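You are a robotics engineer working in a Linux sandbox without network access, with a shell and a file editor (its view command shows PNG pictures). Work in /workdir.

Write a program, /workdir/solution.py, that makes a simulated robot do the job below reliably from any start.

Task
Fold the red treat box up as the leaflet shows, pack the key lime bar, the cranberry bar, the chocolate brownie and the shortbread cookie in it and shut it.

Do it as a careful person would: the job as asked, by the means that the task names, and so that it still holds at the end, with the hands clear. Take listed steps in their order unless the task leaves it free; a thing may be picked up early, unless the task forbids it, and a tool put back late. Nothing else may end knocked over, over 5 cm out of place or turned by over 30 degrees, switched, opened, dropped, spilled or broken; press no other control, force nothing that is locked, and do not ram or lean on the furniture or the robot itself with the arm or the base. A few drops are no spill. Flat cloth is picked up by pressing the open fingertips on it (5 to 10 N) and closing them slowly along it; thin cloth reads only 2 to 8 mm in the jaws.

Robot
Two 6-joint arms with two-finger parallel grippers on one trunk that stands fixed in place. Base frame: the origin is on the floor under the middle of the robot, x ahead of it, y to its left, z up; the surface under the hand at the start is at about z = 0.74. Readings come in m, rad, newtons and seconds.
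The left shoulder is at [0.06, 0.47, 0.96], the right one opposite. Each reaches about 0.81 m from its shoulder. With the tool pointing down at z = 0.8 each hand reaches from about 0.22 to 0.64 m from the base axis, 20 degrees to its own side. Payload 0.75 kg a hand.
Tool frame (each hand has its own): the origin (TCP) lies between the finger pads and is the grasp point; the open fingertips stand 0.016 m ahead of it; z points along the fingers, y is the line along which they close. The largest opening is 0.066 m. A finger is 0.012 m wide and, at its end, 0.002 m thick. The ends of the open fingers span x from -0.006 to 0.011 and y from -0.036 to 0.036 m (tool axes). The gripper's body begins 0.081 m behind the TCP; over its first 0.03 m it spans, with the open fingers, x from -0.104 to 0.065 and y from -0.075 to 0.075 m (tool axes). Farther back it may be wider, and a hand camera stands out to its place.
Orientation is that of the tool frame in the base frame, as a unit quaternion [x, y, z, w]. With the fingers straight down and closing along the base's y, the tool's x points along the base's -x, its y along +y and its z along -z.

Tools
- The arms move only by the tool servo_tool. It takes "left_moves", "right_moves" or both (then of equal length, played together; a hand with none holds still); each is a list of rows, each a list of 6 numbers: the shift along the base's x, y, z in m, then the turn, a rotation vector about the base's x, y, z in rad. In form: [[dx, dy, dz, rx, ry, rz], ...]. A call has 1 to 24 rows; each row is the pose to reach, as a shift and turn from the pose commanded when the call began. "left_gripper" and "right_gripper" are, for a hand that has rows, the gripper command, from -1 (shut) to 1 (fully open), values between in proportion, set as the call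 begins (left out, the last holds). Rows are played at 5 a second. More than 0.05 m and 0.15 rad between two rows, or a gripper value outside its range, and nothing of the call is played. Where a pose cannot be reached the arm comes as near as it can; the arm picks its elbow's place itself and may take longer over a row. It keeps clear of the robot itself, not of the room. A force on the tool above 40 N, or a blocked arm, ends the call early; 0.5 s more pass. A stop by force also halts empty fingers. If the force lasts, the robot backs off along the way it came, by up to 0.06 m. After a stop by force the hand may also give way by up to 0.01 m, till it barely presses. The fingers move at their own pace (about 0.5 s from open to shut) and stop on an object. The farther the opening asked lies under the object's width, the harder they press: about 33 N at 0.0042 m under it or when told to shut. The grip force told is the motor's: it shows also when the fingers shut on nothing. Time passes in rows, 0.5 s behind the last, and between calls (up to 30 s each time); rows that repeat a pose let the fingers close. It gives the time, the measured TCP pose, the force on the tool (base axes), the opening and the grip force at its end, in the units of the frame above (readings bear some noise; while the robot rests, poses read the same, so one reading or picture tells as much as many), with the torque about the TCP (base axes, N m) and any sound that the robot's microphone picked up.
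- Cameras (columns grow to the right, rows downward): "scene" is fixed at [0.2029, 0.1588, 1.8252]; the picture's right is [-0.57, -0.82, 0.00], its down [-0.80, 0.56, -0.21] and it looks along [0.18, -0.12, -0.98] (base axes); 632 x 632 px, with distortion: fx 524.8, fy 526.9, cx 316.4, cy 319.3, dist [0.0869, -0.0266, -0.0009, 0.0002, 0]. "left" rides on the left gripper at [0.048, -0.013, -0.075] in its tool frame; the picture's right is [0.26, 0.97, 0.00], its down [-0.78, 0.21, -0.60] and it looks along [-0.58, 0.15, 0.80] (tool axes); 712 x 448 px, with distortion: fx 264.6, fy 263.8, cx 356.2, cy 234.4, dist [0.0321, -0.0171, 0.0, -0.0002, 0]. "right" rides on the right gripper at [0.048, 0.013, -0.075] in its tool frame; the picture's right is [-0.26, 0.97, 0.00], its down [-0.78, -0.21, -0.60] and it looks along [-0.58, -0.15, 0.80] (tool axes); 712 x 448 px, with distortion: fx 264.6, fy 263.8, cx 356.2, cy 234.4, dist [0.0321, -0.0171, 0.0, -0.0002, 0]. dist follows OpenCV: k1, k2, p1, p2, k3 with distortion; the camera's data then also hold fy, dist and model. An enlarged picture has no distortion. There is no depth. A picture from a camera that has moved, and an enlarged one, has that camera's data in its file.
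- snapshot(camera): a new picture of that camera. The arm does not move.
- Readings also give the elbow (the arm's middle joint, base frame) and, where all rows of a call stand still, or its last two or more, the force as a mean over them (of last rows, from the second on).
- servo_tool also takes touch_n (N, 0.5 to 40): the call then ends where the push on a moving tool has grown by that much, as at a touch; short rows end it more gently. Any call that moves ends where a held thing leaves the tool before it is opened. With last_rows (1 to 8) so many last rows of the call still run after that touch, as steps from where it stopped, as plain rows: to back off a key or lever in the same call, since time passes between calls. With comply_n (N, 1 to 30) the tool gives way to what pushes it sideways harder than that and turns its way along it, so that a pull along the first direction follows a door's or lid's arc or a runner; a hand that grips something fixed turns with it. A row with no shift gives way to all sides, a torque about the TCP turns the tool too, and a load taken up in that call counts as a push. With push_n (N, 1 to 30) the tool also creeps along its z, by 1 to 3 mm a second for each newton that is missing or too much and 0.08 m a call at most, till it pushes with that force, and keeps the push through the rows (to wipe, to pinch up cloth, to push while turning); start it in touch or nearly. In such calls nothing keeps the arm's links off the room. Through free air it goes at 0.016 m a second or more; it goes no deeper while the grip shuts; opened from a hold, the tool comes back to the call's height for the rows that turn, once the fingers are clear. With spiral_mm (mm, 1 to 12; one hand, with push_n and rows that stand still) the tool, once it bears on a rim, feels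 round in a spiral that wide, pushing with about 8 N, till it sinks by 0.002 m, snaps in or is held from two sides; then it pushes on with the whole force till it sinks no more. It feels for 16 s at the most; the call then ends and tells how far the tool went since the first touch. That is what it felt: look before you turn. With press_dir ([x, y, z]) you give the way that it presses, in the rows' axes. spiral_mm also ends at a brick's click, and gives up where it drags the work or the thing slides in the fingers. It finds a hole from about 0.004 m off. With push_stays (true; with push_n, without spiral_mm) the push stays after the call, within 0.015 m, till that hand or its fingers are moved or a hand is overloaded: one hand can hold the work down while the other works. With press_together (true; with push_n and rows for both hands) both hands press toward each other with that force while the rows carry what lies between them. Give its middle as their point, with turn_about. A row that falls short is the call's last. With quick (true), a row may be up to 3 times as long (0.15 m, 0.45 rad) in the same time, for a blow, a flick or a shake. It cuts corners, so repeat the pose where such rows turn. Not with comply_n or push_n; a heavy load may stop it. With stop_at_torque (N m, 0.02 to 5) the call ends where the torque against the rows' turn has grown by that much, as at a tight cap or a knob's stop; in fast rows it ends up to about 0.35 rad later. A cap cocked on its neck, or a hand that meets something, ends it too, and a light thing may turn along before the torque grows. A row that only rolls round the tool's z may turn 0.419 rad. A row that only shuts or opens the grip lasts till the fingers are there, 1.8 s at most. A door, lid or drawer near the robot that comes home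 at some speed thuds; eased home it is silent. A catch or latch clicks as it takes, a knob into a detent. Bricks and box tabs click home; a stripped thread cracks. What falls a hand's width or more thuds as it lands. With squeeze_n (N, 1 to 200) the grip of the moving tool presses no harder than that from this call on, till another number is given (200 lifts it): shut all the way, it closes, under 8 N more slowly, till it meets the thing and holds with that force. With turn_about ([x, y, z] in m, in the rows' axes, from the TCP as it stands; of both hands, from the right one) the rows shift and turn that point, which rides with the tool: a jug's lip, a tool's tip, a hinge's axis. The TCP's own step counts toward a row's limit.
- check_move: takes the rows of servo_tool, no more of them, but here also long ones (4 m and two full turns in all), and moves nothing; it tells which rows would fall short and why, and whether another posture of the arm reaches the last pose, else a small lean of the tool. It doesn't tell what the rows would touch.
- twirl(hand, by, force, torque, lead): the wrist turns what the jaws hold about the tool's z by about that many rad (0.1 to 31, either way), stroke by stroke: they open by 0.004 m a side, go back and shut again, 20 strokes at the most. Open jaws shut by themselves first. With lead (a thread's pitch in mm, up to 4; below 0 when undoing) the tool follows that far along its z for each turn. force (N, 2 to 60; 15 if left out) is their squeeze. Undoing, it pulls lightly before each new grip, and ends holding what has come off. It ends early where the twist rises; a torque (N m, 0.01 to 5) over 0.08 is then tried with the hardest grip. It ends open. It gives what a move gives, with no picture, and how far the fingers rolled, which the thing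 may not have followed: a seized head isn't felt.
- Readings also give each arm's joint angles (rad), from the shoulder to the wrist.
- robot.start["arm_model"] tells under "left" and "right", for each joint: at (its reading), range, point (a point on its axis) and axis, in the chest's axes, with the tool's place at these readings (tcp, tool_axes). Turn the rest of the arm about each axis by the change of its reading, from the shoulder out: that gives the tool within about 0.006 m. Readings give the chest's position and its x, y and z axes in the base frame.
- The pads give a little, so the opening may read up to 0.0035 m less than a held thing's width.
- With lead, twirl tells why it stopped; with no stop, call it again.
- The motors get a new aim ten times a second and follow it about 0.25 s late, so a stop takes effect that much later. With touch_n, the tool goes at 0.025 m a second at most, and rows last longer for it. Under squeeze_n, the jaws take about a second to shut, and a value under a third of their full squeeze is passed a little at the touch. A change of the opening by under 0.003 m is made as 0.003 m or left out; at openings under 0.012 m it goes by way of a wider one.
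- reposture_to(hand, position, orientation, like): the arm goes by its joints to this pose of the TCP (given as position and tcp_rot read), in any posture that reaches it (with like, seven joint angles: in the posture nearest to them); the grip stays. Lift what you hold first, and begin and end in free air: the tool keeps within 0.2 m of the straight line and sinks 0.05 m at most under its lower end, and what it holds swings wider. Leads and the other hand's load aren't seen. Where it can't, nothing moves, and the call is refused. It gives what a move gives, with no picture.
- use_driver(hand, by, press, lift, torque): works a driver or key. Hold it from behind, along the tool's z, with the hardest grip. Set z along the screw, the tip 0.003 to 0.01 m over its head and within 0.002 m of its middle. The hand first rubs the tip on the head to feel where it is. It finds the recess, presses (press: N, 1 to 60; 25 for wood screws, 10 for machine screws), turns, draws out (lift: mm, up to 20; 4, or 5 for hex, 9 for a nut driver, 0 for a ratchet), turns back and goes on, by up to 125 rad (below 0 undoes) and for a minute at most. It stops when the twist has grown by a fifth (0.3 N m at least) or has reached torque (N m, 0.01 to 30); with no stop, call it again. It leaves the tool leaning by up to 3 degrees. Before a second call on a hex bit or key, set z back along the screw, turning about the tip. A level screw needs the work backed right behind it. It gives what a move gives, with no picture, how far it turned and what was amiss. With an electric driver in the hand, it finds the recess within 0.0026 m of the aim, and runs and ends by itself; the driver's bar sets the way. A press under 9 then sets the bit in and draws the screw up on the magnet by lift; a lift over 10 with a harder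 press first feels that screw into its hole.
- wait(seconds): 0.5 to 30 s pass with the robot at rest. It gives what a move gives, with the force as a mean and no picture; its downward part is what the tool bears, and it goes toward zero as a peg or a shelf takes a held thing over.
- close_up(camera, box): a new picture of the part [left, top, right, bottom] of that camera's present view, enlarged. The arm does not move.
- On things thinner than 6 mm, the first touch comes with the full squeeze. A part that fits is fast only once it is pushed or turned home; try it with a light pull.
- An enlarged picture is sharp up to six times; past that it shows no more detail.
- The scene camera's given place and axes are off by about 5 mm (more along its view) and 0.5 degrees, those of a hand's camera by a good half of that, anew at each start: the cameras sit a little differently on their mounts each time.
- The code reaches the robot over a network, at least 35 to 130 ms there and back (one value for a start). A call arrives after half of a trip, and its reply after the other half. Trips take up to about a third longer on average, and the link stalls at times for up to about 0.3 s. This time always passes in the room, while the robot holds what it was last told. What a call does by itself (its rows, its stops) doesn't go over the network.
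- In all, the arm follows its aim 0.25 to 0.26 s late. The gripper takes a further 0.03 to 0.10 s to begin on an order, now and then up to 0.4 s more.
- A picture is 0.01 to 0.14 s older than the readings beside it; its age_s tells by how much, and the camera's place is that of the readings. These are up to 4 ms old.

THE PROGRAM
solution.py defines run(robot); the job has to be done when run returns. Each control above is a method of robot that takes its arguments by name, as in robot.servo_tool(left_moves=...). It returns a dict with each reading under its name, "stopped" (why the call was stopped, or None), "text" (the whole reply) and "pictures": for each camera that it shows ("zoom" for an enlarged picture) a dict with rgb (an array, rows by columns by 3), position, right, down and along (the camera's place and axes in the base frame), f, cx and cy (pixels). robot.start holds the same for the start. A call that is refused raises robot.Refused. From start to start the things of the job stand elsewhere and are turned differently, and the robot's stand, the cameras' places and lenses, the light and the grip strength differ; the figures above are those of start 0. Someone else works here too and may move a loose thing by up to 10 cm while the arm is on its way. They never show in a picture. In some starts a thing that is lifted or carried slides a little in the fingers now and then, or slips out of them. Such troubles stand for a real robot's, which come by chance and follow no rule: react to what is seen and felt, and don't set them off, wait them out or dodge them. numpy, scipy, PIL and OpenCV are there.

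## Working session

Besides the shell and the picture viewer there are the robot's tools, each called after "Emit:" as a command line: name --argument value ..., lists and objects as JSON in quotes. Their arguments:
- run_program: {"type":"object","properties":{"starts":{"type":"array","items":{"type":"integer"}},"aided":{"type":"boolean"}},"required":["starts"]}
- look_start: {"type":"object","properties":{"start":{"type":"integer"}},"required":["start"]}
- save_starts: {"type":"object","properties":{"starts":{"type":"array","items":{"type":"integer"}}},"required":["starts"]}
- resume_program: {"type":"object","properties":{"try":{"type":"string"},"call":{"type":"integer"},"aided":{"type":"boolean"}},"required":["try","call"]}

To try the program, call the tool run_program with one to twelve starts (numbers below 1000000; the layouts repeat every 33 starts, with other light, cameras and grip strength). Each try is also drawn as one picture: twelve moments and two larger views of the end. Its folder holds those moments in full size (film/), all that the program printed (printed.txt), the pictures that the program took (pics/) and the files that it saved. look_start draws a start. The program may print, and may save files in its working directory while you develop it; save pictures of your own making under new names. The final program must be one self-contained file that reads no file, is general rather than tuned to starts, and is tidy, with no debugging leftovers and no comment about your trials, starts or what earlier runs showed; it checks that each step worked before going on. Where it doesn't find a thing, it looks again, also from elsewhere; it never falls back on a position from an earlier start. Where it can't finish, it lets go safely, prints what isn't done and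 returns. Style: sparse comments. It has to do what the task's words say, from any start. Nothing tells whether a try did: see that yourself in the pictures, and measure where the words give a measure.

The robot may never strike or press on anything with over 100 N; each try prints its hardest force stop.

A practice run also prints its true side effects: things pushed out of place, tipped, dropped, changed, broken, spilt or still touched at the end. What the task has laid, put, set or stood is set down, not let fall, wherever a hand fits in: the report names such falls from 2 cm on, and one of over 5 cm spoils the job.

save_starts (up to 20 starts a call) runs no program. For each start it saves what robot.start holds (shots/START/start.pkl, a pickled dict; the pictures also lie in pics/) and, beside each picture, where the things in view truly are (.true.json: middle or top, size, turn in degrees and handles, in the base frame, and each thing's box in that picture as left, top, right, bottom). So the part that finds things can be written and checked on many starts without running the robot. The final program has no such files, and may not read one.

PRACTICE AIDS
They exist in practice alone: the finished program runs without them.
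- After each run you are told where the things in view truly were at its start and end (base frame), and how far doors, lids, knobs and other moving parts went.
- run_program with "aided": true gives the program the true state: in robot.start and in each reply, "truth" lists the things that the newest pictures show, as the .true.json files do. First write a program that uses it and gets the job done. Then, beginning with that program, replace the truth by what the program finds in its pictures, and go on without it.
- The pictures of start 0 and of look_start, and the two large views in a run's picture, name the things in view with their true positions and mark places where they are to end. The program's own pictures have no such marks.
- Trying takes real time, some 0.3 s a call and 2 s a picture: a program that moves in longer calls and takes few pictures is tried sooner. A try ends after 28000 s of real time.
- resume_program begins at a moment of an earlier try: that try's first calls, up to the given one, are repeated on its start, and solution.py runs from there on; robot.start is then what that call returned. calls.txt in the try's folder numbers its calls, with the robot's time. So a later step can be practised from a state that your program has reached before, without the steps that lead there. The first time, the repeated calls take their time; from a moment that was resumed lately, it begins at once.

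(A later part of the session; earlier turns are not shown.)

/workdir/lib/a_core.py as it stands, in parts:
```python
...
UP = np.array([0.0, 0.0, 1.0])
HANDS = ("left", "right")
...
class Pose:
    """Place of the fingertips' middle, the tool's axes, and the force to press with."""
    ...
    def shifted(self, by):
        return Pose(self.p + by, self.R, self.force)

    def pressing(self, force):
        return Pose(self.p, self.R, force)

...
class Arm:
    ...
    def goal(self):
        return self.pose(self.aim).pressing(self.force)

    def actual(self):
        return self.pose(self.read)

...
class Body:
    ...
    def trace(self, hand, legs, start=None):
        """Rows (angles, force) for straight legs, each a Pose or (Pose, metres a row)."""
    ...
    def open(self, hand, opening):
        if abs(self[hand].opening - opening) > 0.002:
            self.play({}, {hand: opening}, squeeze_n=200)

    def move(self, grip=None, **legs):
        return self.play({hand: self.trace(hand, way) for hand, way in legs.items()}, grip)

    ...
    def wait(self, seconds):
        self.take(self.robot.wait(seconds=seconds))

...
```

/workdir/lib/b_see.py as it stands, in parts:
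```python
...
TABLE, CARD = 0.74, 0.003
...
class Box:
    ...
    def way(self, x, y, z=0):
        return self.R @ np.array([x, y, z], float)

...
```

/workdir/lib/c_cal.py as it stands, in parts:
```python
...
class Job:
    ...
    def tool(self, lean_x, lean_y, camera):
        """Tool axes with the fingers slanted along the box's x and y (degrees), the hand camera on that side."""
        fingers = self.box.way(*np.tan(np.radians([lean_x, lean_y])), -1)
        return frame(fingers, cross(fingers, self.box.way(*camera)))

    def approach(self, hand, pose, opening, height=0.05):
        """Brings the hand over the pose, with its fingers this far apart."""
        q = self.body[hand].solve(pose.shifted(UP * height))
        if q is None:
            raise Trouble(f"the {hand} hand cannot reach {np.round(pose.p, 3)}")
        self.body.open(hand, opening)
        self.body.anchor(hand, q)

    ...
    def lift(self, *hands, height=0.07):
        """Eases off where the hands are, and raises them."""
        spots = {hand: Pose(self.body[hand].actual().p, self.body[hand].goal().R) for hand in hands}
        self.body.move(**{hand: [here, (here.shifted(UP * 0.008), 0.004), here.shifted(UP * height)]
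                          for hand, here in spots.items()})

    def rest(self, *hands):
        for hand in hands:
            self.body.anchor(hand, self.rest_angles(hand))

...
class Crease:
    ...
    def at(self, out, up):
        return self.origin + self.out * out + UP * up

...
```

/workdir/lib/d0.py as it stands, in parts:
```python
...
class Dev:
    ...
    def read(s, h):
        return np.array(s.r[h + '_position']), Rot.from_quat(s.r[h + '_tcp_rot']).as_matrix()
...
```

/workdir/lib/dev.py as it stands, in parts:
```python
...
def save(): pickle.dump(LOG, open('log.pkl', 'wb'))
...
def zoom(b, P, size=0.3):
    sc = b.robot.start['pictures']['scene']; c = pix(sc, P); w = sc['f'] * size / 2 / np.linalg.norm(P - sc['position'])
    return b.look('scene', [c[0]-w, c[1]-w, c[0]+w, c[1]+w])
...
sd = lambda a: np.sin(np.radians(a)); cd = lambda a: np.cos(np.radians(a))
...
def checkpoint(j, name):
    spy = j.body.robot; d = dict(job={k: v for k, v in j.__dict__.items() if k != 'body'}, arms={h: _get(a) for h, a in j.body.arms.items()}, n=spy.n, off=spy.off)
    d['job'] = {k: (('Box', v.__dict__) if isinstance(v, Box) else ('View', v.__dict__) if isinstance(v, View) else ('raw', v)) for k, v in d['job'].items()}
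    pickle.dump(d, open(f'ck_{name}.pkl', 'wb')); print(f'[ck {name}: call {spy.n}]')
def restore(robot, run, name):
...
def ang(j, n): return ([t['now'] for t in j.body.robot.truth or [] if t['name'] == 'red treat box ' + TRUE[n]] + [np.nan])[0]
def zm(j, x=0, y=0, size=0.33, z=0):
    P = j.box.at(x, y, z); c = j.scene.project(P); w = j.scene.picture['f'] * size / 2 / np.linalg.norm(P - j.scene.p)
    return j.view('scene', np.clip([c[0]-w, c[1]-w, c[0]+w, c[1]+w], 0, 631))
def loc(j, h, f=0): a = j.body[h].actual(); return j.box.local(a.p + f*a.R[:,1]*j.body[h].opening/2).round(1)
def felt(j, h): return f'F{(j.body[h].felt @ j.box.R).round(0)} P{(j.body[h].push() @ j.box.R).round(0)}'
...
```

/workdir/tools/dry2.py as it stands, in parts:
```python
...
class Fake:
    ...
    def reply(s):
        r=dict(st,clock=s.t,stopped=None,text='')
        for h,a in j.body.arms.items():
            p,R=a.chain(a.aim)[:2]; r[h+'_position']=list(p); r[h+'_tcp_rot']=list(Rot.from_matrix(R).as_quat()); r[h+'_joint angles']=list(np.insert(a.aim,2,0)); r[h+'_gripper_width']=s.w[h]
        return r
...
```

Emit:
resume_program --try "runs/027_start18" --call 160 --aided true

```text
start 18: the program crashed; ended at 360 s after 11 calls; force stops 0; side effects: treat box is still touched; treat box front is still touched; treat box inner is still touched; picture: runs/028_start18/film.png
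truly, at the start (base frame, m): red treat box middle [0.424, 0.149, 0.741], turned -175.0 degrees; key lime bar middle [0.431, 0.468, 0.749], turned -144.0 degrees; red treat box inside top [0.424, 0.148, 0.743], turned -175.0 degrees; cranberry bar middle [0.326, 0.401, 0.749], turned -169.0 degrees; chocolate brownie middle [0.588, 0.349, 0.749], turned 123.0 degrees; shortbread cookie middle [0.48, -0.237, 0.749], turned 94.0 degrees; red treat box right back ear middle [0.323, 0.035, 0.741], turned to 0.0 degrees (shut 90.0, open 0.0); red treat box right lid wing middle [0.342, -0.068, 0.741], turned to 0.0 degrees (shut 90.0, open 0.0); red treat box inner wall middle [0.41, 0.309, 0.741], turned to 0.0 degrees (shut 90.0, open 0.0); red treat box wall top middle [0.412, 0.282, 0.741], turned to -0.0 degrees (shut 90.0, open 0.0); red treat box right side middle [0.314, 0.14, 0.741], turned to 0.0 degrees (shut 90.0, open 0.0); red treat box front wall middle [0.415, 0.255, 0.741], turned to -0.0 degrees (shut 90.0, open 0.0); red treat box back wall middle [0.433, 0.044, 0.741], turned to -0.0 degrees (shut 90.0, open 0.0); red treat box lid middle [0.442, -0.056, 0.741], turned to 0.0 degrees (shut 90.0, open 0.0); red treat box left front ear middle [0.525, 0.266, 0.741], turned to -0.0 degrees (shut 90.0, open 0.0); red treat box right front ear middle [0.304, 0.247, 0.741], turned to -0.0 degrees (shut 90.0, open 0.0)
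truly, at the end (base frame, m): red treat box middle [0.418, 0.126, 0.741], turned -179.0 degrees; key lime bar middle [0.431, 0.468, 0.749], turned -144.0 degrees; red treat box inside top [0.418, 0.124, 0.743], turned -179.0 degrees; cranberry bar middle [0.326, 0.401, 0.749], turned -169.0 degrees; chocolate brownie middle [0.588, 0.349, 0.749], turned 123.0 degrees; shortbread cookie middle [0.48, -0.237, 0.749], turned 94.0 degrees; red treat box inner wall middle [0.416, 0.198, 0.77], turned to 120.0 degrees (shut 90.0, open 0.0); red treat box front wall middle [0.416, 0.207, 0.766], turned to 90.3 degrees (shut 90.0, open 0.0); red treat box wall top middle [0.416, 0.204, 0.792], turned to 51.6 degrees (shut 90.0, open 0.0); red treat box back wall middle [0.421, 0.02, 0.742], turned to 0.2 degrees (shut 90.0, open 0.0); red treat box left front ear middle [0.474, 0.205, 0.767], turned to 89.8 degrees (shut 90.0, open 0.0); red treat box right back ear middle [0.359, 0.041, 0.767], turned to 79.5 degrees (shut 90.0, open 0.0); red treat box right front ear middle [0.357, 0.202, 0.767], turned to 89.8 degrees (shut 90.0, open 0.0); red treat box left back ear middle [0.481, 0.043, 0.767], turned to 77.4 degrees (shut 90.0, open 0.0); red treat box right side middle [0.33, 0.123, 0.766], turned to 87.6 degrees (shut 90.0, open 0.0); red treat box left side middle [0.505, 0.128, 0.766], turned to 87.6 degrees (shut 90.0, open 0.0)
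truly, parts that move: red treat box right back ear turns from 90 (shut) to 0 (open) degrees: 0 at the start, 0 to 79.7 on the way, 79.5 at the end; red treat box right lid wing turns from 90 (shut) to 0 (open) degrees: 0 at the start, 0 to 0.3 on the way, 0.3 at the end; red treat box inner wall turns from 90 (shut) to 0 (open) degrees: 0 at the start, 0 to 120 on the way, 120 at the end; red treat box wall top turns from 90 (shut) to 0 (open) degrees: -0 at the start, -0 to 52.3 on the way, 51.6 at the end; red treat box right side turns from 90 (shut) to 0 (open) degrees: 0 at the start, 0 to 87.6 on the way, 87.6 at the end; red treat box front wall turns from 90 (shut) to 0 (open) degrees: -0 at the start, -0.3 to 94.6 on the way, 90.3 at the end; red treat box back wall turns from 90 (shut) to 0 (open) degrees: -0 at the start, -0 to 0.3 on the way, 0.2 at the end; red treat box lid turns from 90 (shut) to 0 (open) degrees: 0 at the start, -0.3 to 0 on the way, -0.3 at the end
roll t348 w65.9 [   0.6 -138.8   85.9] e [1. 2. 2.] F [ 7. -7.  0.] 79.3 34.4 6.1
roll -40 t349 w65.6 [   0.8 -111.4   73. ] e [ 1.  3. -1.] F [ 8. -8.  5.] 91.8 40.1 17.0
roll 18 t351 w64.8 [   0.5 -107.3   46.4] e [ 1. -2.  6.] F [ 3. -5. 22.] 91.2 20.4 81.9
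pinch 18 43.0 t352 w42.9 [  1.2 -82.8  38.9] e [ 1.  0. -1.] F [ 8. -9.  7.] 90.9 33.8 78.1 0.8
pinch 30 39.6 t353 w40.8 [  1.1 -82.6  34.8] e [1. 0. 2.] F [-0. -2. 12.] 90.8 34.3 83.5 2.9
pinch 42 34.9 t354 w36.7 [  0.6 -82.7  31.6] e [1. 0. 5.] F [ 1. -3. 18.] 90.7 33.6 91.3 6.7
pinch 53 29.6 t356 w31.1 [  0.  -82.3  27.8] e [ 0. -0.  6.] F [ 3. -5. 19.] 90.6 34.4 100.8 10.5
pinch 63 24.1 t357 w25.1 [ -0.2 -82.8  24.8] e [-0. -1.  7.] F [ 6. -7. 20.] 90.6 40.3 106.1 8.1
pinch 72 18.7 t358 w19.7 [ -0.9 -82.7  21.3] e [-1. -1.  6.] F [ 1. -3. 15.] 90.5 47.4 110.6 7.9
Traceback (most recent call last):
  File "solution.py", line 920, in run
    j.roll_front(); zm(j, 0, -80, 0.3); print(tr(j))
    ~~~~~~~~~~~~^^
  File "solution.py", line 805, in roll_front
    self.body.play({"left": rows}, {"left": opening / 1000})
    ~~~~~~~~~~~~~~^^^^^^^^^^^^^^^^^^^^^^^^^^^^^^^^^^^^^^^^^^
  File "solution.py", line 284, in play
    raise Trouble(self.reply["stopped"])
<run_path>.Trouble: stopped in row 1 (left hand): the held thing left the tool; the commanded pose is now the measured one
```

```bash
cd /workdir && ls runs/028_start18/film runs/027_start18/pics | tr '\n' ' ' && python -c "
from PIL import Image
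im=Image.open('runs/028_start18/film.png'); print(im.size); a=im.crop((0,600,1280,1000)); import glob
z=Image.open(sorted(glob.glob('runs/027_start18/pics/*zoom.png'))[-1]).resize((560,560))
W=Image.new('RGB',(1280,960)); W.paste(a,(0,0)); W.paste(z,(0,400)); W.save('view/m.png')"
```

```text
runs/027_start18/pics: 173_zoom.json 173_zoom.png 186_zoom.json 186_zoom.png 200_zoom.json 200_zoom.png  runs/028_start18/film: 00_294s.png 01_294s.png 02_311s.png 03_311s.png 04_311s.png 05_328s.png 06_328s.png 07_346s.png 08_346s.png 09_346s.png 10_360s.png 11_360s.png (1280, 1000)
```

View /workdir/view/m.png

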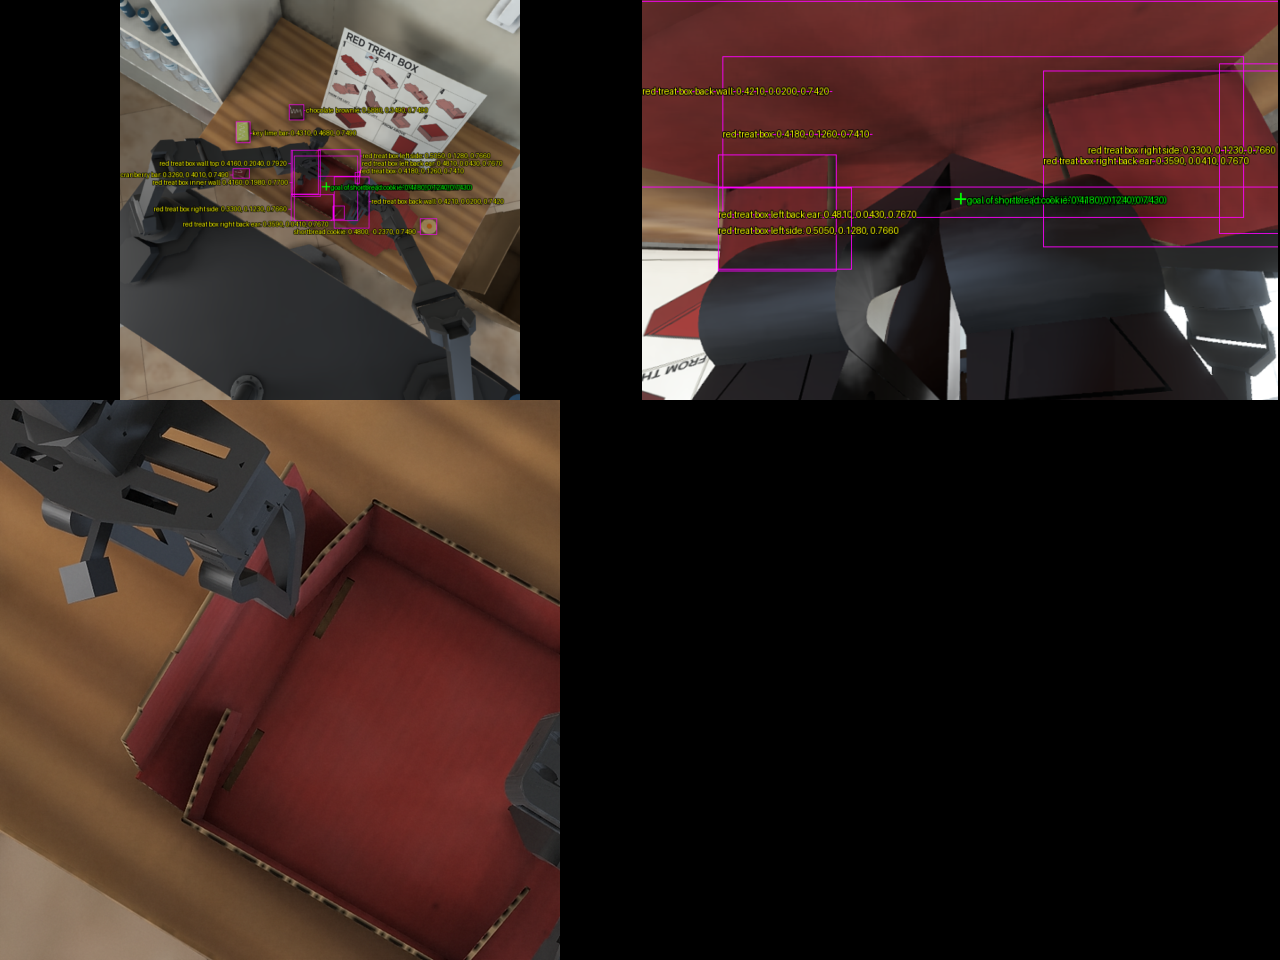

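```bash
cd /workdir && cat > exp/e16.py <<'EOF'
def run(robot):
    j = restore(robot, '027_start18', 'raised'); b = j.body
    def show(tag):
        zm(j, 0, -80, 0.22, 30); a = b['left']
        print(tag, f'w{a.opening*1000:.1f} g{b.reply["left_grip_force"]}', loc(j,'left'), 'e', ((a.actual().p-a.goal().p)@j.box.R*1000).round(0), 'F', (a.felt@j.box.R).round(0), [ang(j, n) for n in ('front','top','inner','near side','far side','near front ear','far front ear')], *EXTRA); EXTRA.clear()
    def play(rows, grip=None):
        try: b.play({'left': rows}, grip)
        except Trouble as e: print('T', str(e)[:60])
    axes = j.tool(0, 0, (1, 0))
    def pose(y, z, opening, force=(0, 0, 0)): return Pose(j.box.at(0, y - opening / 2, z), axes, j.box.way(*force))
    def on_wall(d, r=36): return -74.7 + r * cd(d) + 1.5 * sd(d), 49.6 - r * sd(d) + 1.5 * cd(d)
    try:
        j.approach("left", pose(-132, 80, 66), 0.066, 0.04)
        b.move(left=[pose(-132, 80, 66), (pose(-75, 84, 66, (0, 3, 0)), 0.012)]); show('in')
        for a in (-60, -40, -25, -10, 5, 20):
            b.move(left=[(pose(*on_wall(a), 66, (0, -6 * sd(min(a, -15)), -6 * cd(a))), 0.005)]); show(a)
        for a in (20, 40, 60, 75, 88):
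            y, z = on_wall(a); opening = y + 83 - 0.087 * max(40 - z, 0)
            play(b.trace("left", [(pose(y, z, opening, (0, 4, -6 * cd(a))), 0.005)]), {"left": opening / 1000}); show(f'p{a}')
        play([(b['left'].aim, b['left'].force)] * 4, {'left': 0}); show('shut')
        checkpoint(j, 'pinched')
        here = b['left'].actual()
        for f in (12, 24):
            play(b.trace('left', [Pose(here.p, axes, -UP * f)])); show(f'down{f}')
    finally: save()
EOF
./mk exp/e16.py
```

```text
(no output)
```

Emit:
resume_program --try "runs/027_start18" --call 160 --aided true

```text
start 18: the program ran to its end; ended at 368 s after 31 calls; force stops 0; side effects: treat box is still touched; treat box front is still touched; treat box inner is still touched; picture: runs/029_start18/film.png
truly, at the start (base frame, m): red treat box middle [0.424, 0.149, 0.741], turned -175.0 degrees; key lime bar middle [0.431, 0.468, 0.749], turned -144.0 degrees; red treat box inside top [0.424, 0.148, 0.743], turned -175.0 degrees; cranberry bar middle [0.326, 0.401, 0.749], turned -169.0 degrees; chocolate brownie middle [0.588, 0.349, 0.749], turned 123.0 degrees; shortbread cookie middle [0.48, -0.237, 0.749], turned 94.0 degrees; red treat box right back ear middle [0.323, 0.035, 0.741], turned to 0.0 degrees (shut 90.0, open 0.0); red treat box right lid wing middle [0.342, -0.068, 0.741], turned to 0.0 degrees (shut 90.0, open 0.0); red treat box inner wall middle [0.41, 0.309, 0.741], turned to 0.0 degrees (shut 90.0, open 0.0); red treat box wall top middle [0.412, 0.282, 0.741], turned to -0.0 degrees (shut 90.0, open 0.0); red treat box right side middle [0.314, 0.14, 0.741], turned to 0.0 degrees (shut 90.0, open 0.0); red treat box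 front wall middle [0.415, 0.255, 0.741], turned to -0.0 degrees (shut 90.0, open 0.0); red treat box back wall middle [0.433, 0.044, 0.741], turned to -0.0 degrees (shut 90.0, open 0.0); red treat box lid middle [0.442, -0.056, 0.741], turned to 0.0 degrees (shut 90.0, open 0.0); red treat box left front ear middle [0.525, 0.266, 0.741], turned to -0.0 degrees (shut 90.0, open 0.0); red treat box right front ear middle [0.304, 0.247, 0.741], turned to -0.0 degrees (shut 90.0, open 0.0)
truly, at the end (base frame, m): red treat box middle [0.418, 0.126, 0.741], turned -179.0 degrees; key lime bar middle [0.431, 0.468, 0.749], turned -144.0 degrees; red treat box inside top [0.418, 0.124, 0.743], turned -179.0 degrees; cranberry bar middle [0.326, 0.401, 0.749], turned -169.0 degrees; chocolate brownie middle [0.588, 0.349, 0.749], turned 123.0 degrees; shortbread cookie middle [0.48, -0.237, 0.749], turned 94.0 degrees; red treat box inner wall middle [0.416, 0.201, 0.769], turned to 120.6 degrees (shut 90.0, open 0.0); red treat box wall top middle [0.416, 0.204, 0.791], turned to 58.7 degrees (shut 90.0, open 0.0); red treat box front wall middle [0.416, 0.207, 0.766], turned to 90.5 degrees (shut 90.0, open 0.0); red treat box back wall middle [0.421, 0.02, 0.742], turned to 0.3 degrees (shut 90.0, open 0.0); red treat box left front ear middle [0.474, 0.205, 0.767], turned to 90.0 degrees (shut 90.0, open 0.0); red treat box right back ear middle [0.359, 0.041, 0.766], turned to 79.5 degrees (shut 90.0, open 0.0); red treat box right front ear middle [0.358, 0.202, 0.767], turned to 90.0 degrees (shut 90.0, open 0.0); red treat box left back ear middle [0.481, 0.043, 0.766], turned to 77.4 degrees (shut 90.0, open 0.0); red treat box right side middle [0.331, 0.123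, 0.766], turned to 87.8 degrees (shut 90.0, open 0.0); red treat box left side middle [0.505, 0.128, 0.766], turned to 87.9 degrees (shut 90.0, open 0.0)
truly, parts that move: red treat box right back ear turns from 90 (shut) to 0 (open) degrees: 0 at the start, 0 to 79.5 on the way, 79.5 at the end; red treat box right lid wing turns from 90 (shut) to 0 (open) degrees: 0 at the start, 0 to 0 on the way, 0 at the end; red treat box inner wall turns from 90 (shut) to 0 (open) degrees: 0 at the start, 0 to 122.3 on the way, 120.6 at the end; red treat box wall top turns from 90 (shut) to 0 (open) degrees: -0 at the start, -0 to 58.7 on the way, 58.7 at the end; red treat box right side turns from 90 (shut) to 0 (open) degrees: 0 at the start, 0 to 87.8 on the way, 87.8 at the end; red treat box front wall turns from 90 (shut) to 0 (open) degrees: -0 at the start, -0 to 91.8 on the way, 90.5 at the end; red treat box back wall turns from 90 (shut) to 0 (open) degrees: -0 at the start, -0 to 0.3 on the way, 0.3 at the end; red treat box lid turns from 90 (shut) to 0 (open) degrees: 0 at the start, -0.3 to 0 on the way, -0.3 at the end
in w65.9 g0.1 [   0.6 -105.8   86. ] e [1. 2. 2.] F [ 7. -7.  0.] [79.4, 34.4, 6.1, 79.1, 76.7, 87.0, 86.6]
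-60 w65.9 g0.1 [  0.7 -86.6  80.8] e [ 1.  4. -1.] F [ 7. -7.  1.] [91.6, 35.4, 7.0, 79.1, 77.5, 96.9, 98.1]
-40 w65.6 g0.0 [  1.1 -79.4  73.2] e [ 1.  2. -1.] F [ 7. -8.  6.] [91.8, 41.1, 15.4, 79.4, 78.5, 98.5, 100.2]
-25 w65.6 g0.0 [  0.7 -75.4  65.6] e [ 1.  0. -1.] F [ 6. -8.  7.] [91.8, 40.9, 28.8, 80.1, 79.3, 98.4, 100.7]
-10 w65.6 g0.1 [  0.5 -73.6  56. ] e [ 0. -1. -1.] F [ 7. -9.  6.] [91.6, 39.5, 46.5, 80.7, 80.6, 97.7, 100.7]
5 w65.1 g0.1 [  0.2 -72.8  49.2] e [ 0. -1.  1.] F [ 1. -5. 13.] [91.5, 37.8, 58.6, 81.5, 81.9, 97.0, 99.6]
20 w65.9 g0.1 [  0.1 -74.6  36.6] e [ 0. -1. -2.] F [-1.  2.  7.] [90.9, 42.7, 73.1, 83.6, 83.6, 94.1, 94.1]
p20 w43.2 g0.7 [  1.8 -60.9  36. ] e [ 2.  1. -3.] F [ 7. -9.  4.] [90.8, 45.8, 68.9, 84.2, 84.0, 94.2, 94.3]
p40 w36.2 g2.6 [  0.3 -64.8  29. ] e [ 0. -1.  1.] F [ 0. -3. 11.] [90.7, 43.4, 85.9, 84.6, 84.5, 93.1, 93.0]
p60 w26.7 g7.2 [ -0.2 -69.   26.6] e [-0. -1.  7.] F [ 2. -3. 18.] [90.6, 42.4, 100.9, 85.3, 85.3, 92.0, 92.0]
p75 w19.2 g21.9 [ -1.  -73.2  23.1] e [-1. -1.  8.] F [ 3. -4. 19.] [90.1, 47.4, 110.2, 86.4, 86.4, 90.7, 90.7]
p88 w8.4 g22.0 [ -1.3 -78.2  20.6] e [-1. -2.  7.] F [-1. -2. 11.] [90.5, 56.1, 120.1, 87.7, 87.8, 90.0, 90.0]
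shut w7.8 g33.0 [ -1.4 -78.3  20.1] e [-1. -2.  6.] F [-1. -2. 10.] [90.6, 58.2, 121.1, 87.8, 87.8, 90.0, 90.0]
[ck pinched: call 187]
down12 w7.8 g33.1 [ -1.3 -78.4  20.1] e [ 0. -0.  0.] F [-7.  7.  4.] [90.6, 58.6, 120.8, 87.8, 87.9, 90.0, 90.0]
down24 w7.8 g32.7 [ -1.3 -78.6  20. ] e [ 0. -0. -0.] F [-8.  7. 15.] [90.5, 58.7, 120.6, 87.8, 87.9, 90.0, 90.0]
```

```bash
cd /workdir && cat > exp/e16.py <<'EOF'
def run(robot):
    j = restore(robot, '027_start18', 'raised'); b = j.body
    def show(tag):
        zm(j, 0, -80, 0.22, 30); a = b['left']
        print(tag, f'w{a.opening*1000:.1f} g{b.reply["left_grip_force"]}', loc(j,'left'), 'e', ((a.actual().p-a.goal().p)@j.box.R*1000).round(0), 'F', (a.felt@j.box.R).round(0), [ang(j, n) for n in ('front','top','inner','near side','far side','near front ear','far front ear')], *EXTRA); EXTRA.clear()
    def play(rows, grip=None):
        try: b.play({'left': rows}, grip)
        except Trouble as e: print('T', str(e)[:60])
    def pose(front, top, inner, d, lean, push, opening=66, back=0):
        f, t, i = front, front + top, front + top + inner
        y = -81.5 - 48.1 * cd(f) - 6.8 * cd(t) - d * cd(i) - 2 * sd(i)
        z = 1.5 + 48.1 * sd(f) + 6.8 * sd(t) + d * sd(i) - 2 * cd(i)
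        if opening is None: opening = y + 82.5
        return Pose(j.box.at(0, y - opening / 2 * cd(lean), z - opening / 2 * sd(lean)), j.tool(0, lean, (1, 0)), j.box.way(0, push * sd(i) + back, push * cd(i))), opening
    try:
        start = pose(45, 28, 4, 13, 35, 0)[0]
        j.approach("left", start.shifted(j.box.way(0, -0.01)), 0.066, 0.05)
        b.move(left=[start, *[(pose(f, 30, 6, 13, 35, p)[0], 0.01) for f, p in ((60, 1), (75, 2), (91, 4))]]); show('in')
        for t, lean, push in ((45, 30, 9), (60, 25, 12), (75, 20, 13), (90, 15, 13), (100, 10, 14)):
            b.move(left=[(pose(92, t, 10, 13, lean, push)[0], 0.005)]); show(t)
        b.wait(4); show('dwelt')
        for inner, d, lean, push in ((15, 24, 5, 8), (25, 35, 0, 5)):
            b.move(left=[(pose(91, 90, inner, d, lean, push, back=2)[0], 0.005)]); show(f'i{inner}')
        for inner in (25, 40, 55, 68, 80, 90):
            p, opening = pose(90, 90, inner, 35, 0, 5, None, 4 - 5 * sd(inner) + 0)
            play(b.trace("left", [(p, 0.005)]), {"left": opening / 1000}); show(f'p{inner}')
        play([(b['left'].aim, b['left'].force)] * 4, {'left': 0}); show('shut')
        checkpoint(j, 'pinched')
        b.move(left=[b["left"].goal().pressing((0, 0, 0))]); b.open("left", 0.05); show('open'); j.lift('left'); j.lift('right'); j.rest(*HANDS); show('free')
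        checkpoint(j, 'rolled')
    finally: save()
EOF
./mk exp/e16.py
```

```text
(no output)
```

Emit:
resume_program --try "runs/027_start18" --call 160 --aided true

```text
start 18: the program ran to its end; ended at 382 s after 41 calls; force stops 0; side effects: none; picture: runs/030_start18/film.png
truly, at the start (base frame, m): red treat box middle [0.424, 0.149, 0.741], turned -175.0 degrees; key lime bar middle [0.431, 0.468, 0.749], turned -144.0 degrees; red treat box inside top [0.424, 0.148, 0.743], turned -175.0 degrees; cranberry bar middle [0.326, 0.401, 0.749], turned -169.0 degrees; chocolate brownie middle [0.588, 0.349, 0.749], turned 123.0 degrees; shortbread cookie middle [0.48, -0.237, 0.749], turned 94.0 degrees; red treat box right back ear middle [0.323, 0.035, 0.741], turned to 0.0 degrees (shut 90.0, open 0.0); red treat box right lid wing middle [0.342, -0.068, 0.741], turned to 0.0 degrees (shut 90.0, open 0.0); red treat box inner wall middle [0.41, 0.309, 0.741], turned to 0.0 degrees (shut 90.0, open 0.0); red treat box wall top middle [0.412, 0.282, 0.741], turned to -0.0 degrees (shut 90.0, open 0.0); red treat box right side middle [0.314, 0.14, 0.741], turned to 0.0 degrees (shut 90.0, open 0.0); red treat box front wall middle [0.415, 0.255, 0.741], turned to -0.0 degrees (shut 90.0, open 0.0); red treat box back wall middle [0.433, 0.044, 0.741], turned to -0.0 degrees (shut 90.0, open 0.0); red treat box lid middle [0.442, -0.056, 0.741], turned to 0.0 degrees (shut 90.0, open 0.0); red treat box left front ear middle [0.525, 0.266, 0.741], turned to -0.0 degrees (shut 90.0, open 0.0); red treat box right front ear middle [0.304, 0.247, 0.741], turned to -0.0 degrees (shut 90.0, open 0.0)
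truly, at the end (base frame, m): red treat box middle [0.425, 0.133, 0.742], turned -179.0 degrees; key lime bar middle [0.431, 0.468, 0.749], turned -144.0 degrees; red treat box inside top [0.425, 0.132, 0.743], turned -179.0 degrees; cranberry bar middle [0.326, 0.401, 0.749], turned -169.0 degrees; chocolate brownie middle [0.588, 0.349, 0.749], turned 123.0 degrees; shortbread cookie middle [0.48, -0.237, 0.749], turned 94.0 degrees; red treat box inner wall middle [0.423, 0.222, 0.8], turned to 36.1 degrees (shut 90.0, open 0.0); red treat box wall top middle [0.423, 0.243, 0.783], turned to 56.7 degrees (shut 90.0, open 0.0); red treat box right front ear middle [0.363, 0.214, 0.768], turned to 83.5 degrees (shut 90.0, open 0.0); red treat box front wall middle [0.423, 0.23, 0.761], turned to 52.9 degrees (shut 90.0, open 0.0); red treat box left front ear middle [0.485, 0.217, 0.769], turned to 81.2 degrees (shut 90.0, open 0.0); red treat box right side middle [0.336, 0.132, 0.766], turned to 84.8 degrees (shut 90.0, open 0.0); red treat box lid flap middle [0.431, -0.169, 0.742], turned to 0.0 degrees (shut 90.0, open 0.0); red treat box left side middle [0.515, 0.135, 0.765], turned to 81.6 degrees (shut 90.0, open 0.0); red treat box right lid wing middle [0.329, -0.078, 0.742], turned to 0.3 degrees (shut 90.0, open 0.0); red treat box right back ear middle [0.364, 0.049, 0.768], turned to 79.4 degrees (shut 90.0, open 0.0)
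truly, parts that move: red treat box right back ear turns from 90 (shut) to 0 (open) degrees: 0 at the start, 0 to 79.5 on the way, 79.4 at the end; red treat box right lid wing turns from 90 (shut) to 0 (open) degrees: 0 at the start, 0 to 0.3 on the way, 0.3 at the end; red treat box inner wall turns from 90 (shut) to 0 (open) degrees: 0 at the start, 0 to 70.2 on the way, 36.1 at the end; red treat box wall top turns from 90 (shut) to 0 (open) degrees: -0 at the start, -0 to 98.1 on the way, 56.7 at the end; red treat box right side turns from 90 (shut) to 0 (open) degrees: 0 at the start, 0 to 90.1 on the way, 84.8 at the end; red treat box front wall turns from 90 (shut) to 0 (open) degrees: -0 at the start, -0 to 92 on the way, 52.9 at the end; red treat box back wall turns from 90 (shut) to 0 (open) degrees: -0 at the start, -0.1 to 0.4 on the way, -0.1 at the end; red treat box lid turns from 90 (shut) to 0 (open) degrees: 0 at the start, -0.3 to 0.1 on the way, 0.1 at the end
in w65.9 g0.1 [  0.1 -97.9  49.6] e [0. 0. 2.] F [ 6. -5.  3.] [89.4, 31.6, 4.8, 79.1, 77.0, 93.1, 93.7]
45 w65.9 g0.1 [ -0.5 -92.3  47.8] e [-1.  1.  1.] F [ 0. -3. -1.] [91.9, 40.3, 8.1, 79.1, 78.8, 98.5, 99.0]
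60 w65.9 g0.0 [ -0.3 -91.4  47.9] e [-0.  1.  3.] F [ 2. -5.  8.] [91.9, 42.1, 15.4, 79.5, 79.3, 99.1, 99.9]
75 w65.9 g0.1 [ -0.1 -90.1  40.7] e [-0.  1. -2.] F [ 1. -2. 10.] [89.2, 72.1, 15.0, 85.6, 85.6, 99.7, 99.7]
90 w65.9 g0.1 [ -0.4 -95.9  37. ] e [-0. -4. -3.] F [ 4. -3. 12.] [83.7, 92.7, 15.2, 89.9, 89.8, 89.4, 89.2]
100 w65.9 g0.4 [ -0.5 -96.4  37.3] e [-1. -4. -2.] F [ 4. -2. 14.] [84.5, 88.9, 27.7, 89.9, 89.9, 89.3, 89.3]
dwelt w65.9 g0.1 [ -0.5 -96.2  35.7] e [-1. -3. -4.] F [ 2.  2. 11.] [85.7, 89.5, 31.6, 89.9, 89.9, 89.4, 89.4]
i15 w65.9 g0.0 [  0.7 -87.4  36.3] e [ 1. -4. -6.] F [ 6. -7.  5.] [90.3, 92.1, 23.4, 89.5, 89.5, 89.8, 89.8]
i25 w65.9 g0.1 [  0.1 -77.2  33.8] e [ 0. -3. -2.] F [ 6. -6.  4.] [90.5, 92.0, 24.1, 89.5, 89.5, 90.0, 90.0]
p25 w39.7 g0.1 [  0.1 -65.5  34. ] e [ 0. -3. -3.] F [ 6. -7.  4.] [88.2, 91.2, 26.3, 89.2, 89.2, 90.0, 90.4]
p40 w35.9 g0.1 [ -0.1 -68.2  26.2] e [-0. -4. -2.] F [1. 1. 7.] [90.5, 98.1, 34.1, 90.1, 90.2, 90.7, 91.0]
T stopped in row 2 (left hand): the held thing left the tool; 
p55 w29.2 g0.6 [ -0.1 -68.8  21.1] e [0. 0. 0.] F [-1.  2.  2.] [90.5, 97.8, 44.8, 90.1, 90.2, 90.0, 90.0] e held thing left the tool; the commanded pose is now the measured one
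T stopped in row 1 (left hand): the held thing left the tool; 
p68 w23.0 g1.5 [ -1.3 -71.6  18.9] e [0. 0. 0.] F [-2.  2.  1.] [90.4, 97.8, 56.3, 90.1, 90.2, 89.9, 89.9] e held thing left the tool; the commanded pose is now the measured one
p80 w20.0 g29.4 [ -1.5 -73.4  18.8] e [-2.  1.  3.] F [-5.  9.  3.] [89.4, 96.9, 61.1, 90.1, 90.1, 89.6, 89.6]
p90 w19.2 g31.0 [ -4.1 -80.3  19.3] e [-4. -3.  5.] F [-6.  7. -2.] [88.7, 96.0, 63.3, 90.1, 90.1, 89.5, 89.5]
shut w19.2 g30.1 [ -4.1 -80.4  19.5] e [-4. -3.  5.] F [-5.  7. -2.] [88.7, 95.1, 64.5, 90.1, 90.0, 89.5, 89.5]
[ck pinched: call 193]
open w50.0 g0.2 [ -4.7 -76.9  20.4] e [-5.  1.  6.] F [-9.  6. -2.] [87.2, 83.7, 53.5, 88.8, 88.8, 89.4, 89.4]
free w50.0 g0.0 [  82.5 -254.5  241. ] e [0. 1. 1.] F [-6.  3.  1.] [52.9, 56.7, 36.1, 84.8, 81.6, 83.5, 81.2]
[ck rolled: call 201]
```

```bash
cd /workdir
python - <<'EOF'
s=open('exp/e16.py').read()
a=s.index("        for t, lean, push in"); b=s.index("        checkpoint(j, 'pinched')")
s=s[:a]+'''        b.move(left=[(pose(92, t, 10, 13, lean, push)[0], 0.005) for t, lean, push in ((45, 30, 9), (60, 25, 12), (74, 20, 13))]); show('top')
        b.move(left=[(pose(91, 72, inner, d, lean, push, back=2)[0], 0.005) for inner, d, lean, push in ((15, 24, 10, 6), (28, 37, 0, 4), (43, 38, 0, 4))]); show('slid')
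        for inner in (43, 58, 72, 84, 96, 108):
            p, opening = pose(90, 72, inner, 38, 0, 4 if inner < 80 else 0, None, 4 - 4 * sd(inner - 18) if inner < 80 else 0)
            p.p[2] = max(p.p[2], TABLE + 0.017)
            play(b.trace("left", [(p, 0.005)]), {"left": opening / 1000}); show(f'p{inner}')
        play([(b['left'].aim, b['left'].force)] * 4, {'left': 0}); show('shut')
        checkpoint(j, 'shut')
        b.play({'left': [(b['left'].aim, b['left'].force)] * 4}, {'left': 0}, squeeze_n=9); show('light')
        play(b.trace('left', [(p.shifted(-UP * 0.007).pressing(-UP * 8), 0.002)])); show('down')
'''+s[b:]
open('exp/e16.py','w').write(s)
EOF
./mk exp/e16.py
```

```text
(no output)
```

Emit:
resume_program --try "runs/027_start18" --call 160 --aided true

```text
start 18: the program ran to its end; ended at 377 s after 33 calls; force stops 0; side effects: none; picture: runs/031_start18/film.png
truly, at the start (base frame, m): red treat box middle [0.424, 0.149, 0.741], turned -175.0 degrees; key lime bar middle [0.431, 0.468, 0.749], turned -144.0 degrees; red treat box inside top [0.424, 0.148, 0.743], turned -175.0 degrees; cranberry bar middle [0.326, 0.401, 0.749], turned -169.0 degrees; chocolate brownie middle [0.588, 0.349, 0.749], turned 123.0 degrees; shortbread cookie middle [0.48, -0.237, 0.749], turned 94.0 degrees; red treat box right back ear middle [0.323, 0.035, 0.741], turned to 0.0 degrees (shut 90.0, open 0.0); red treat box right lid wing middle [0.342, -0.068, 0.741], turned to 0.0 degrees (shut 90.0, open 0.0); red treat box inner wall middle [0.41, 0.309, 0.741], turned to 0.0 degrees (shut 90.0, open 0.0); red treat box wall top middle [0.412, 0.282, 0.741], turned to -0.0 degrees (shut 90.0, open 0.0); red treat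 box right side middle [0.314, 0.14, 0.741], turned to 0.0 degrees (shut 90.0, open 0.0); red treat box front wall middle [0.415, 0.255, 0.741], turned to -0.0 degrees (shut 90.0, open 0.0); red treat box back wall middle [0.433, 0.044, 0.741], turned to -0.0 degrees (shut 90.0, open 0.0); red treat box lid middle [0.442, -0.056, 0.741], turned to 0.0 degrees (shut 90.0, open 0.0); red treat box left front ear middle [0.525, 0.266, 0.741], turned to -0.0 degrees (shut 90.0, open 0.0); red treat box right front ear middle [0.304, 0.247, 0.741], turned to -0.0 degrees (shut 90.0, open 0.0)
truly, at the end (base frame, m): red treat box middle [0.423, 0.118, 0.742], turned -180.0 degrees; key lime bar middle [0.431, 0.468, 0.749], turned -144.0 degrees; red treat box inside top [0.423, 0.117, 0.743], turned -180.0 degrees; cranberry bar middle [0.326, 0.401, 0.749], turned -169.0 degrees; chocolate brownie middle [0.588, 0.349, 0.749], turned 123.0 degrees; shortbread cookie middle [0.48, -0.237, 0.749], turned 94.0 degrees; red treat box wall top middle [0.422, 0.229, 0.783], turned to 35.1 degrees (shut 90.0, open 0.0); red treat box inner wall middle [0.422, 0.207, 0.796], turned to 69.1 degrees (shut 90.0, open 0.0); red treat box right front ear middle [0.363, 0.2, 0.768], turned to 83.3 degrees (shut 90.0, open 0.0); red treat box front wall middle [0.422, 0.215, 0.761], turned to 53.0 degrees (shut 90.0, open 0.0); red treat box left front ear middle [0.484, 0.201, 0.77], turned to 81.0 degrees (shut 90.0, open 0.0); red treat box lid flap middle [0.423, -0.184, 0.742], turned to 0.0 degrees (shut 90.0, open 0.0); red treat box right side middle [0.334, 0.118, 0.766], turned to 84.5 degrees (shut 90.0, open 0.0); red treat box right lid wing middle [0.322, -0.091,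 0.742], turned to 0.3 degrees (shut 90.0, open 0.0); red treat box left side middle [0.513, 0.119, 0.765], turned to 81.3 degrees (shut 90.0, open 0.0); red treat box lid middle [0.423, -0.088, 0.741], turned to 0.0 degrees (shut 90.0, open 0.0)
truly, parts that move: red treat box right back ear turns from 90 (shut) to 0 (open) degrees: 0 at the start, 0 to 79.5 on the way, 79.4 at the end; red treat box right lid wing turns from 90 (shut) to 0 (open) degrees: 0 at the start, 0 to 0.3 on the way, 0.3 at the end; red treat box inner wall turns from 90 (shut) to 0 (open) degrees: 0 at the start, 0 to 117.5 on the way, 69.1 at the end; red treat box wall top turns from 90 (shut) to 0 (open) degrees: -0 at the start, -0 to 63.9 on the way, 35.1 at the end; red treat box right side turns from 90 (shut) to 0 (open) degrees: 0 at the start, 0 to 88.1 on the way, 84.5 at the end; red treat box front wall turns from 90 (shut) to 0 (open) degrees: -0 at the start, -0 to 90.8 on the way, 53 at the end; red treat box back wall turns from 90 (shut) to 0 (open) degrees: -0 at the start, -0 to 1.2 on the way, -0 at the end; red treat box lid turns from 90 (shut) to 0 (open) degrees: 0 at the start, -0.3 to 0 on the way, 0 at the end
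in w65.9 g0.1 [ -0.6 -98.   50.1] e [-1.  0.  2.] F [ 5. -5.  4.] [87.9, 33.2, 5.0, 79.1, 76.9, 91.4, 92.2]
top w65.9 g0.1 [ -0.9 -91.2  41.4] e [-1.  0. -1.] F [ 1. -1.  8.] [87.9, 57.6, 35.0, 83.3, 83.3, 93.5, 95.5]
slid w65.9 g0.0 [ -2.8 -77.2  36. ] e [-3. -5. -1.] F [ 0. -2.  8.] [90.8, 56.6, 61.1, 85.3, 85.3, 94.5, 94.5]
p43 w42.9 g0.0 [ -0.5 -62.8  35.9] e [-0. -2. -2.] F [ 6. -7.  5.] [90.5, 57.0, 58.8, 85.7, 85.4, 93.7, 94.1]
p58 w37.8 g0.4 [ -0.9 -65.7  29. ] e [-1. -2.  0.] F [-0.  1.  8.] [90.7, 57.8, 71.2, 85.9, 85.9, 93.7, 93.7]
p72 w29.7 g0.2 [ -1.1 -69.9  21.8] e [-1. -3. -0.] F [-1.  2.  6.] [89.5, 62.5, 84.2, 86.8, 86.8, 91.3, 91.3]
p84 w24.0 g2.3 [ -1.2 -72.1  18.8] e [-1. -2.  1.] F [0. 1. 7.] [88.6, 63.9, 91.8, 87.2, 87.2, 89.8, 89.8]
p96 w18.6 g1.5 [ -1.6 -74.7  18.1] e [-2. -1.  1.] F [-7.  7. -0.] [88.8, 63.7, 100.2, 87.7, 87.7, 89.5, 89.5]
T stopped in row 1 (left hand): the held thing left the tool; 
p108 w9.7 g3.2 [ -1.6 -78.2  18.7] e [0. 0. 0.] F [-2.  2.  2.] [90.2, 63.4, 115.0, 88.1, 88.0, 89.8, 89.8] e held thing left the tool; the commanded pose is now the measured one
shut w8.1 g29.1 [ -3.7 -78.1  21.6] e [-2.  0.  3.] F [-7.  7. -7.] [90.4, 62.5, 117.2, 88.1, 88.1, 89.9, 89.9]
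[ck shut: call 181]
light w8.6 g11.4 [ -3.9 -78.   22.5] e [-2.  0.  4.] F [-4.  4. -6.] [90.4, 62.2, 117.4, 88.1, 88.1, 89.9, 89.9]
down w8.6 g11.1 [ -4.9 -78.6  18.4] e [-5. -1.  8.] F [-1. -0. 16.] [90.4, 62.1, 117.5, 88.1, 88.1, 89.9, 89.9]
[ck pinched: call 185]
open w49.7 g0.1 [ -4.1 -78.7  18.3] e [-4. -1.  8.] F [ 1. -1.  0.] [58.1, 35.1, 69.3, 84.8, 81.6, 84.5, 82.6]
free w49.7 g0.0 [  83.2 -257.   240.2] e [ 1. -2.  0.] F [-5.  3.  2.] [53.0, 35.1, 69.1, 84.5, 81.3, 83.3, 81.0]
[ck rolled: call 193]
```

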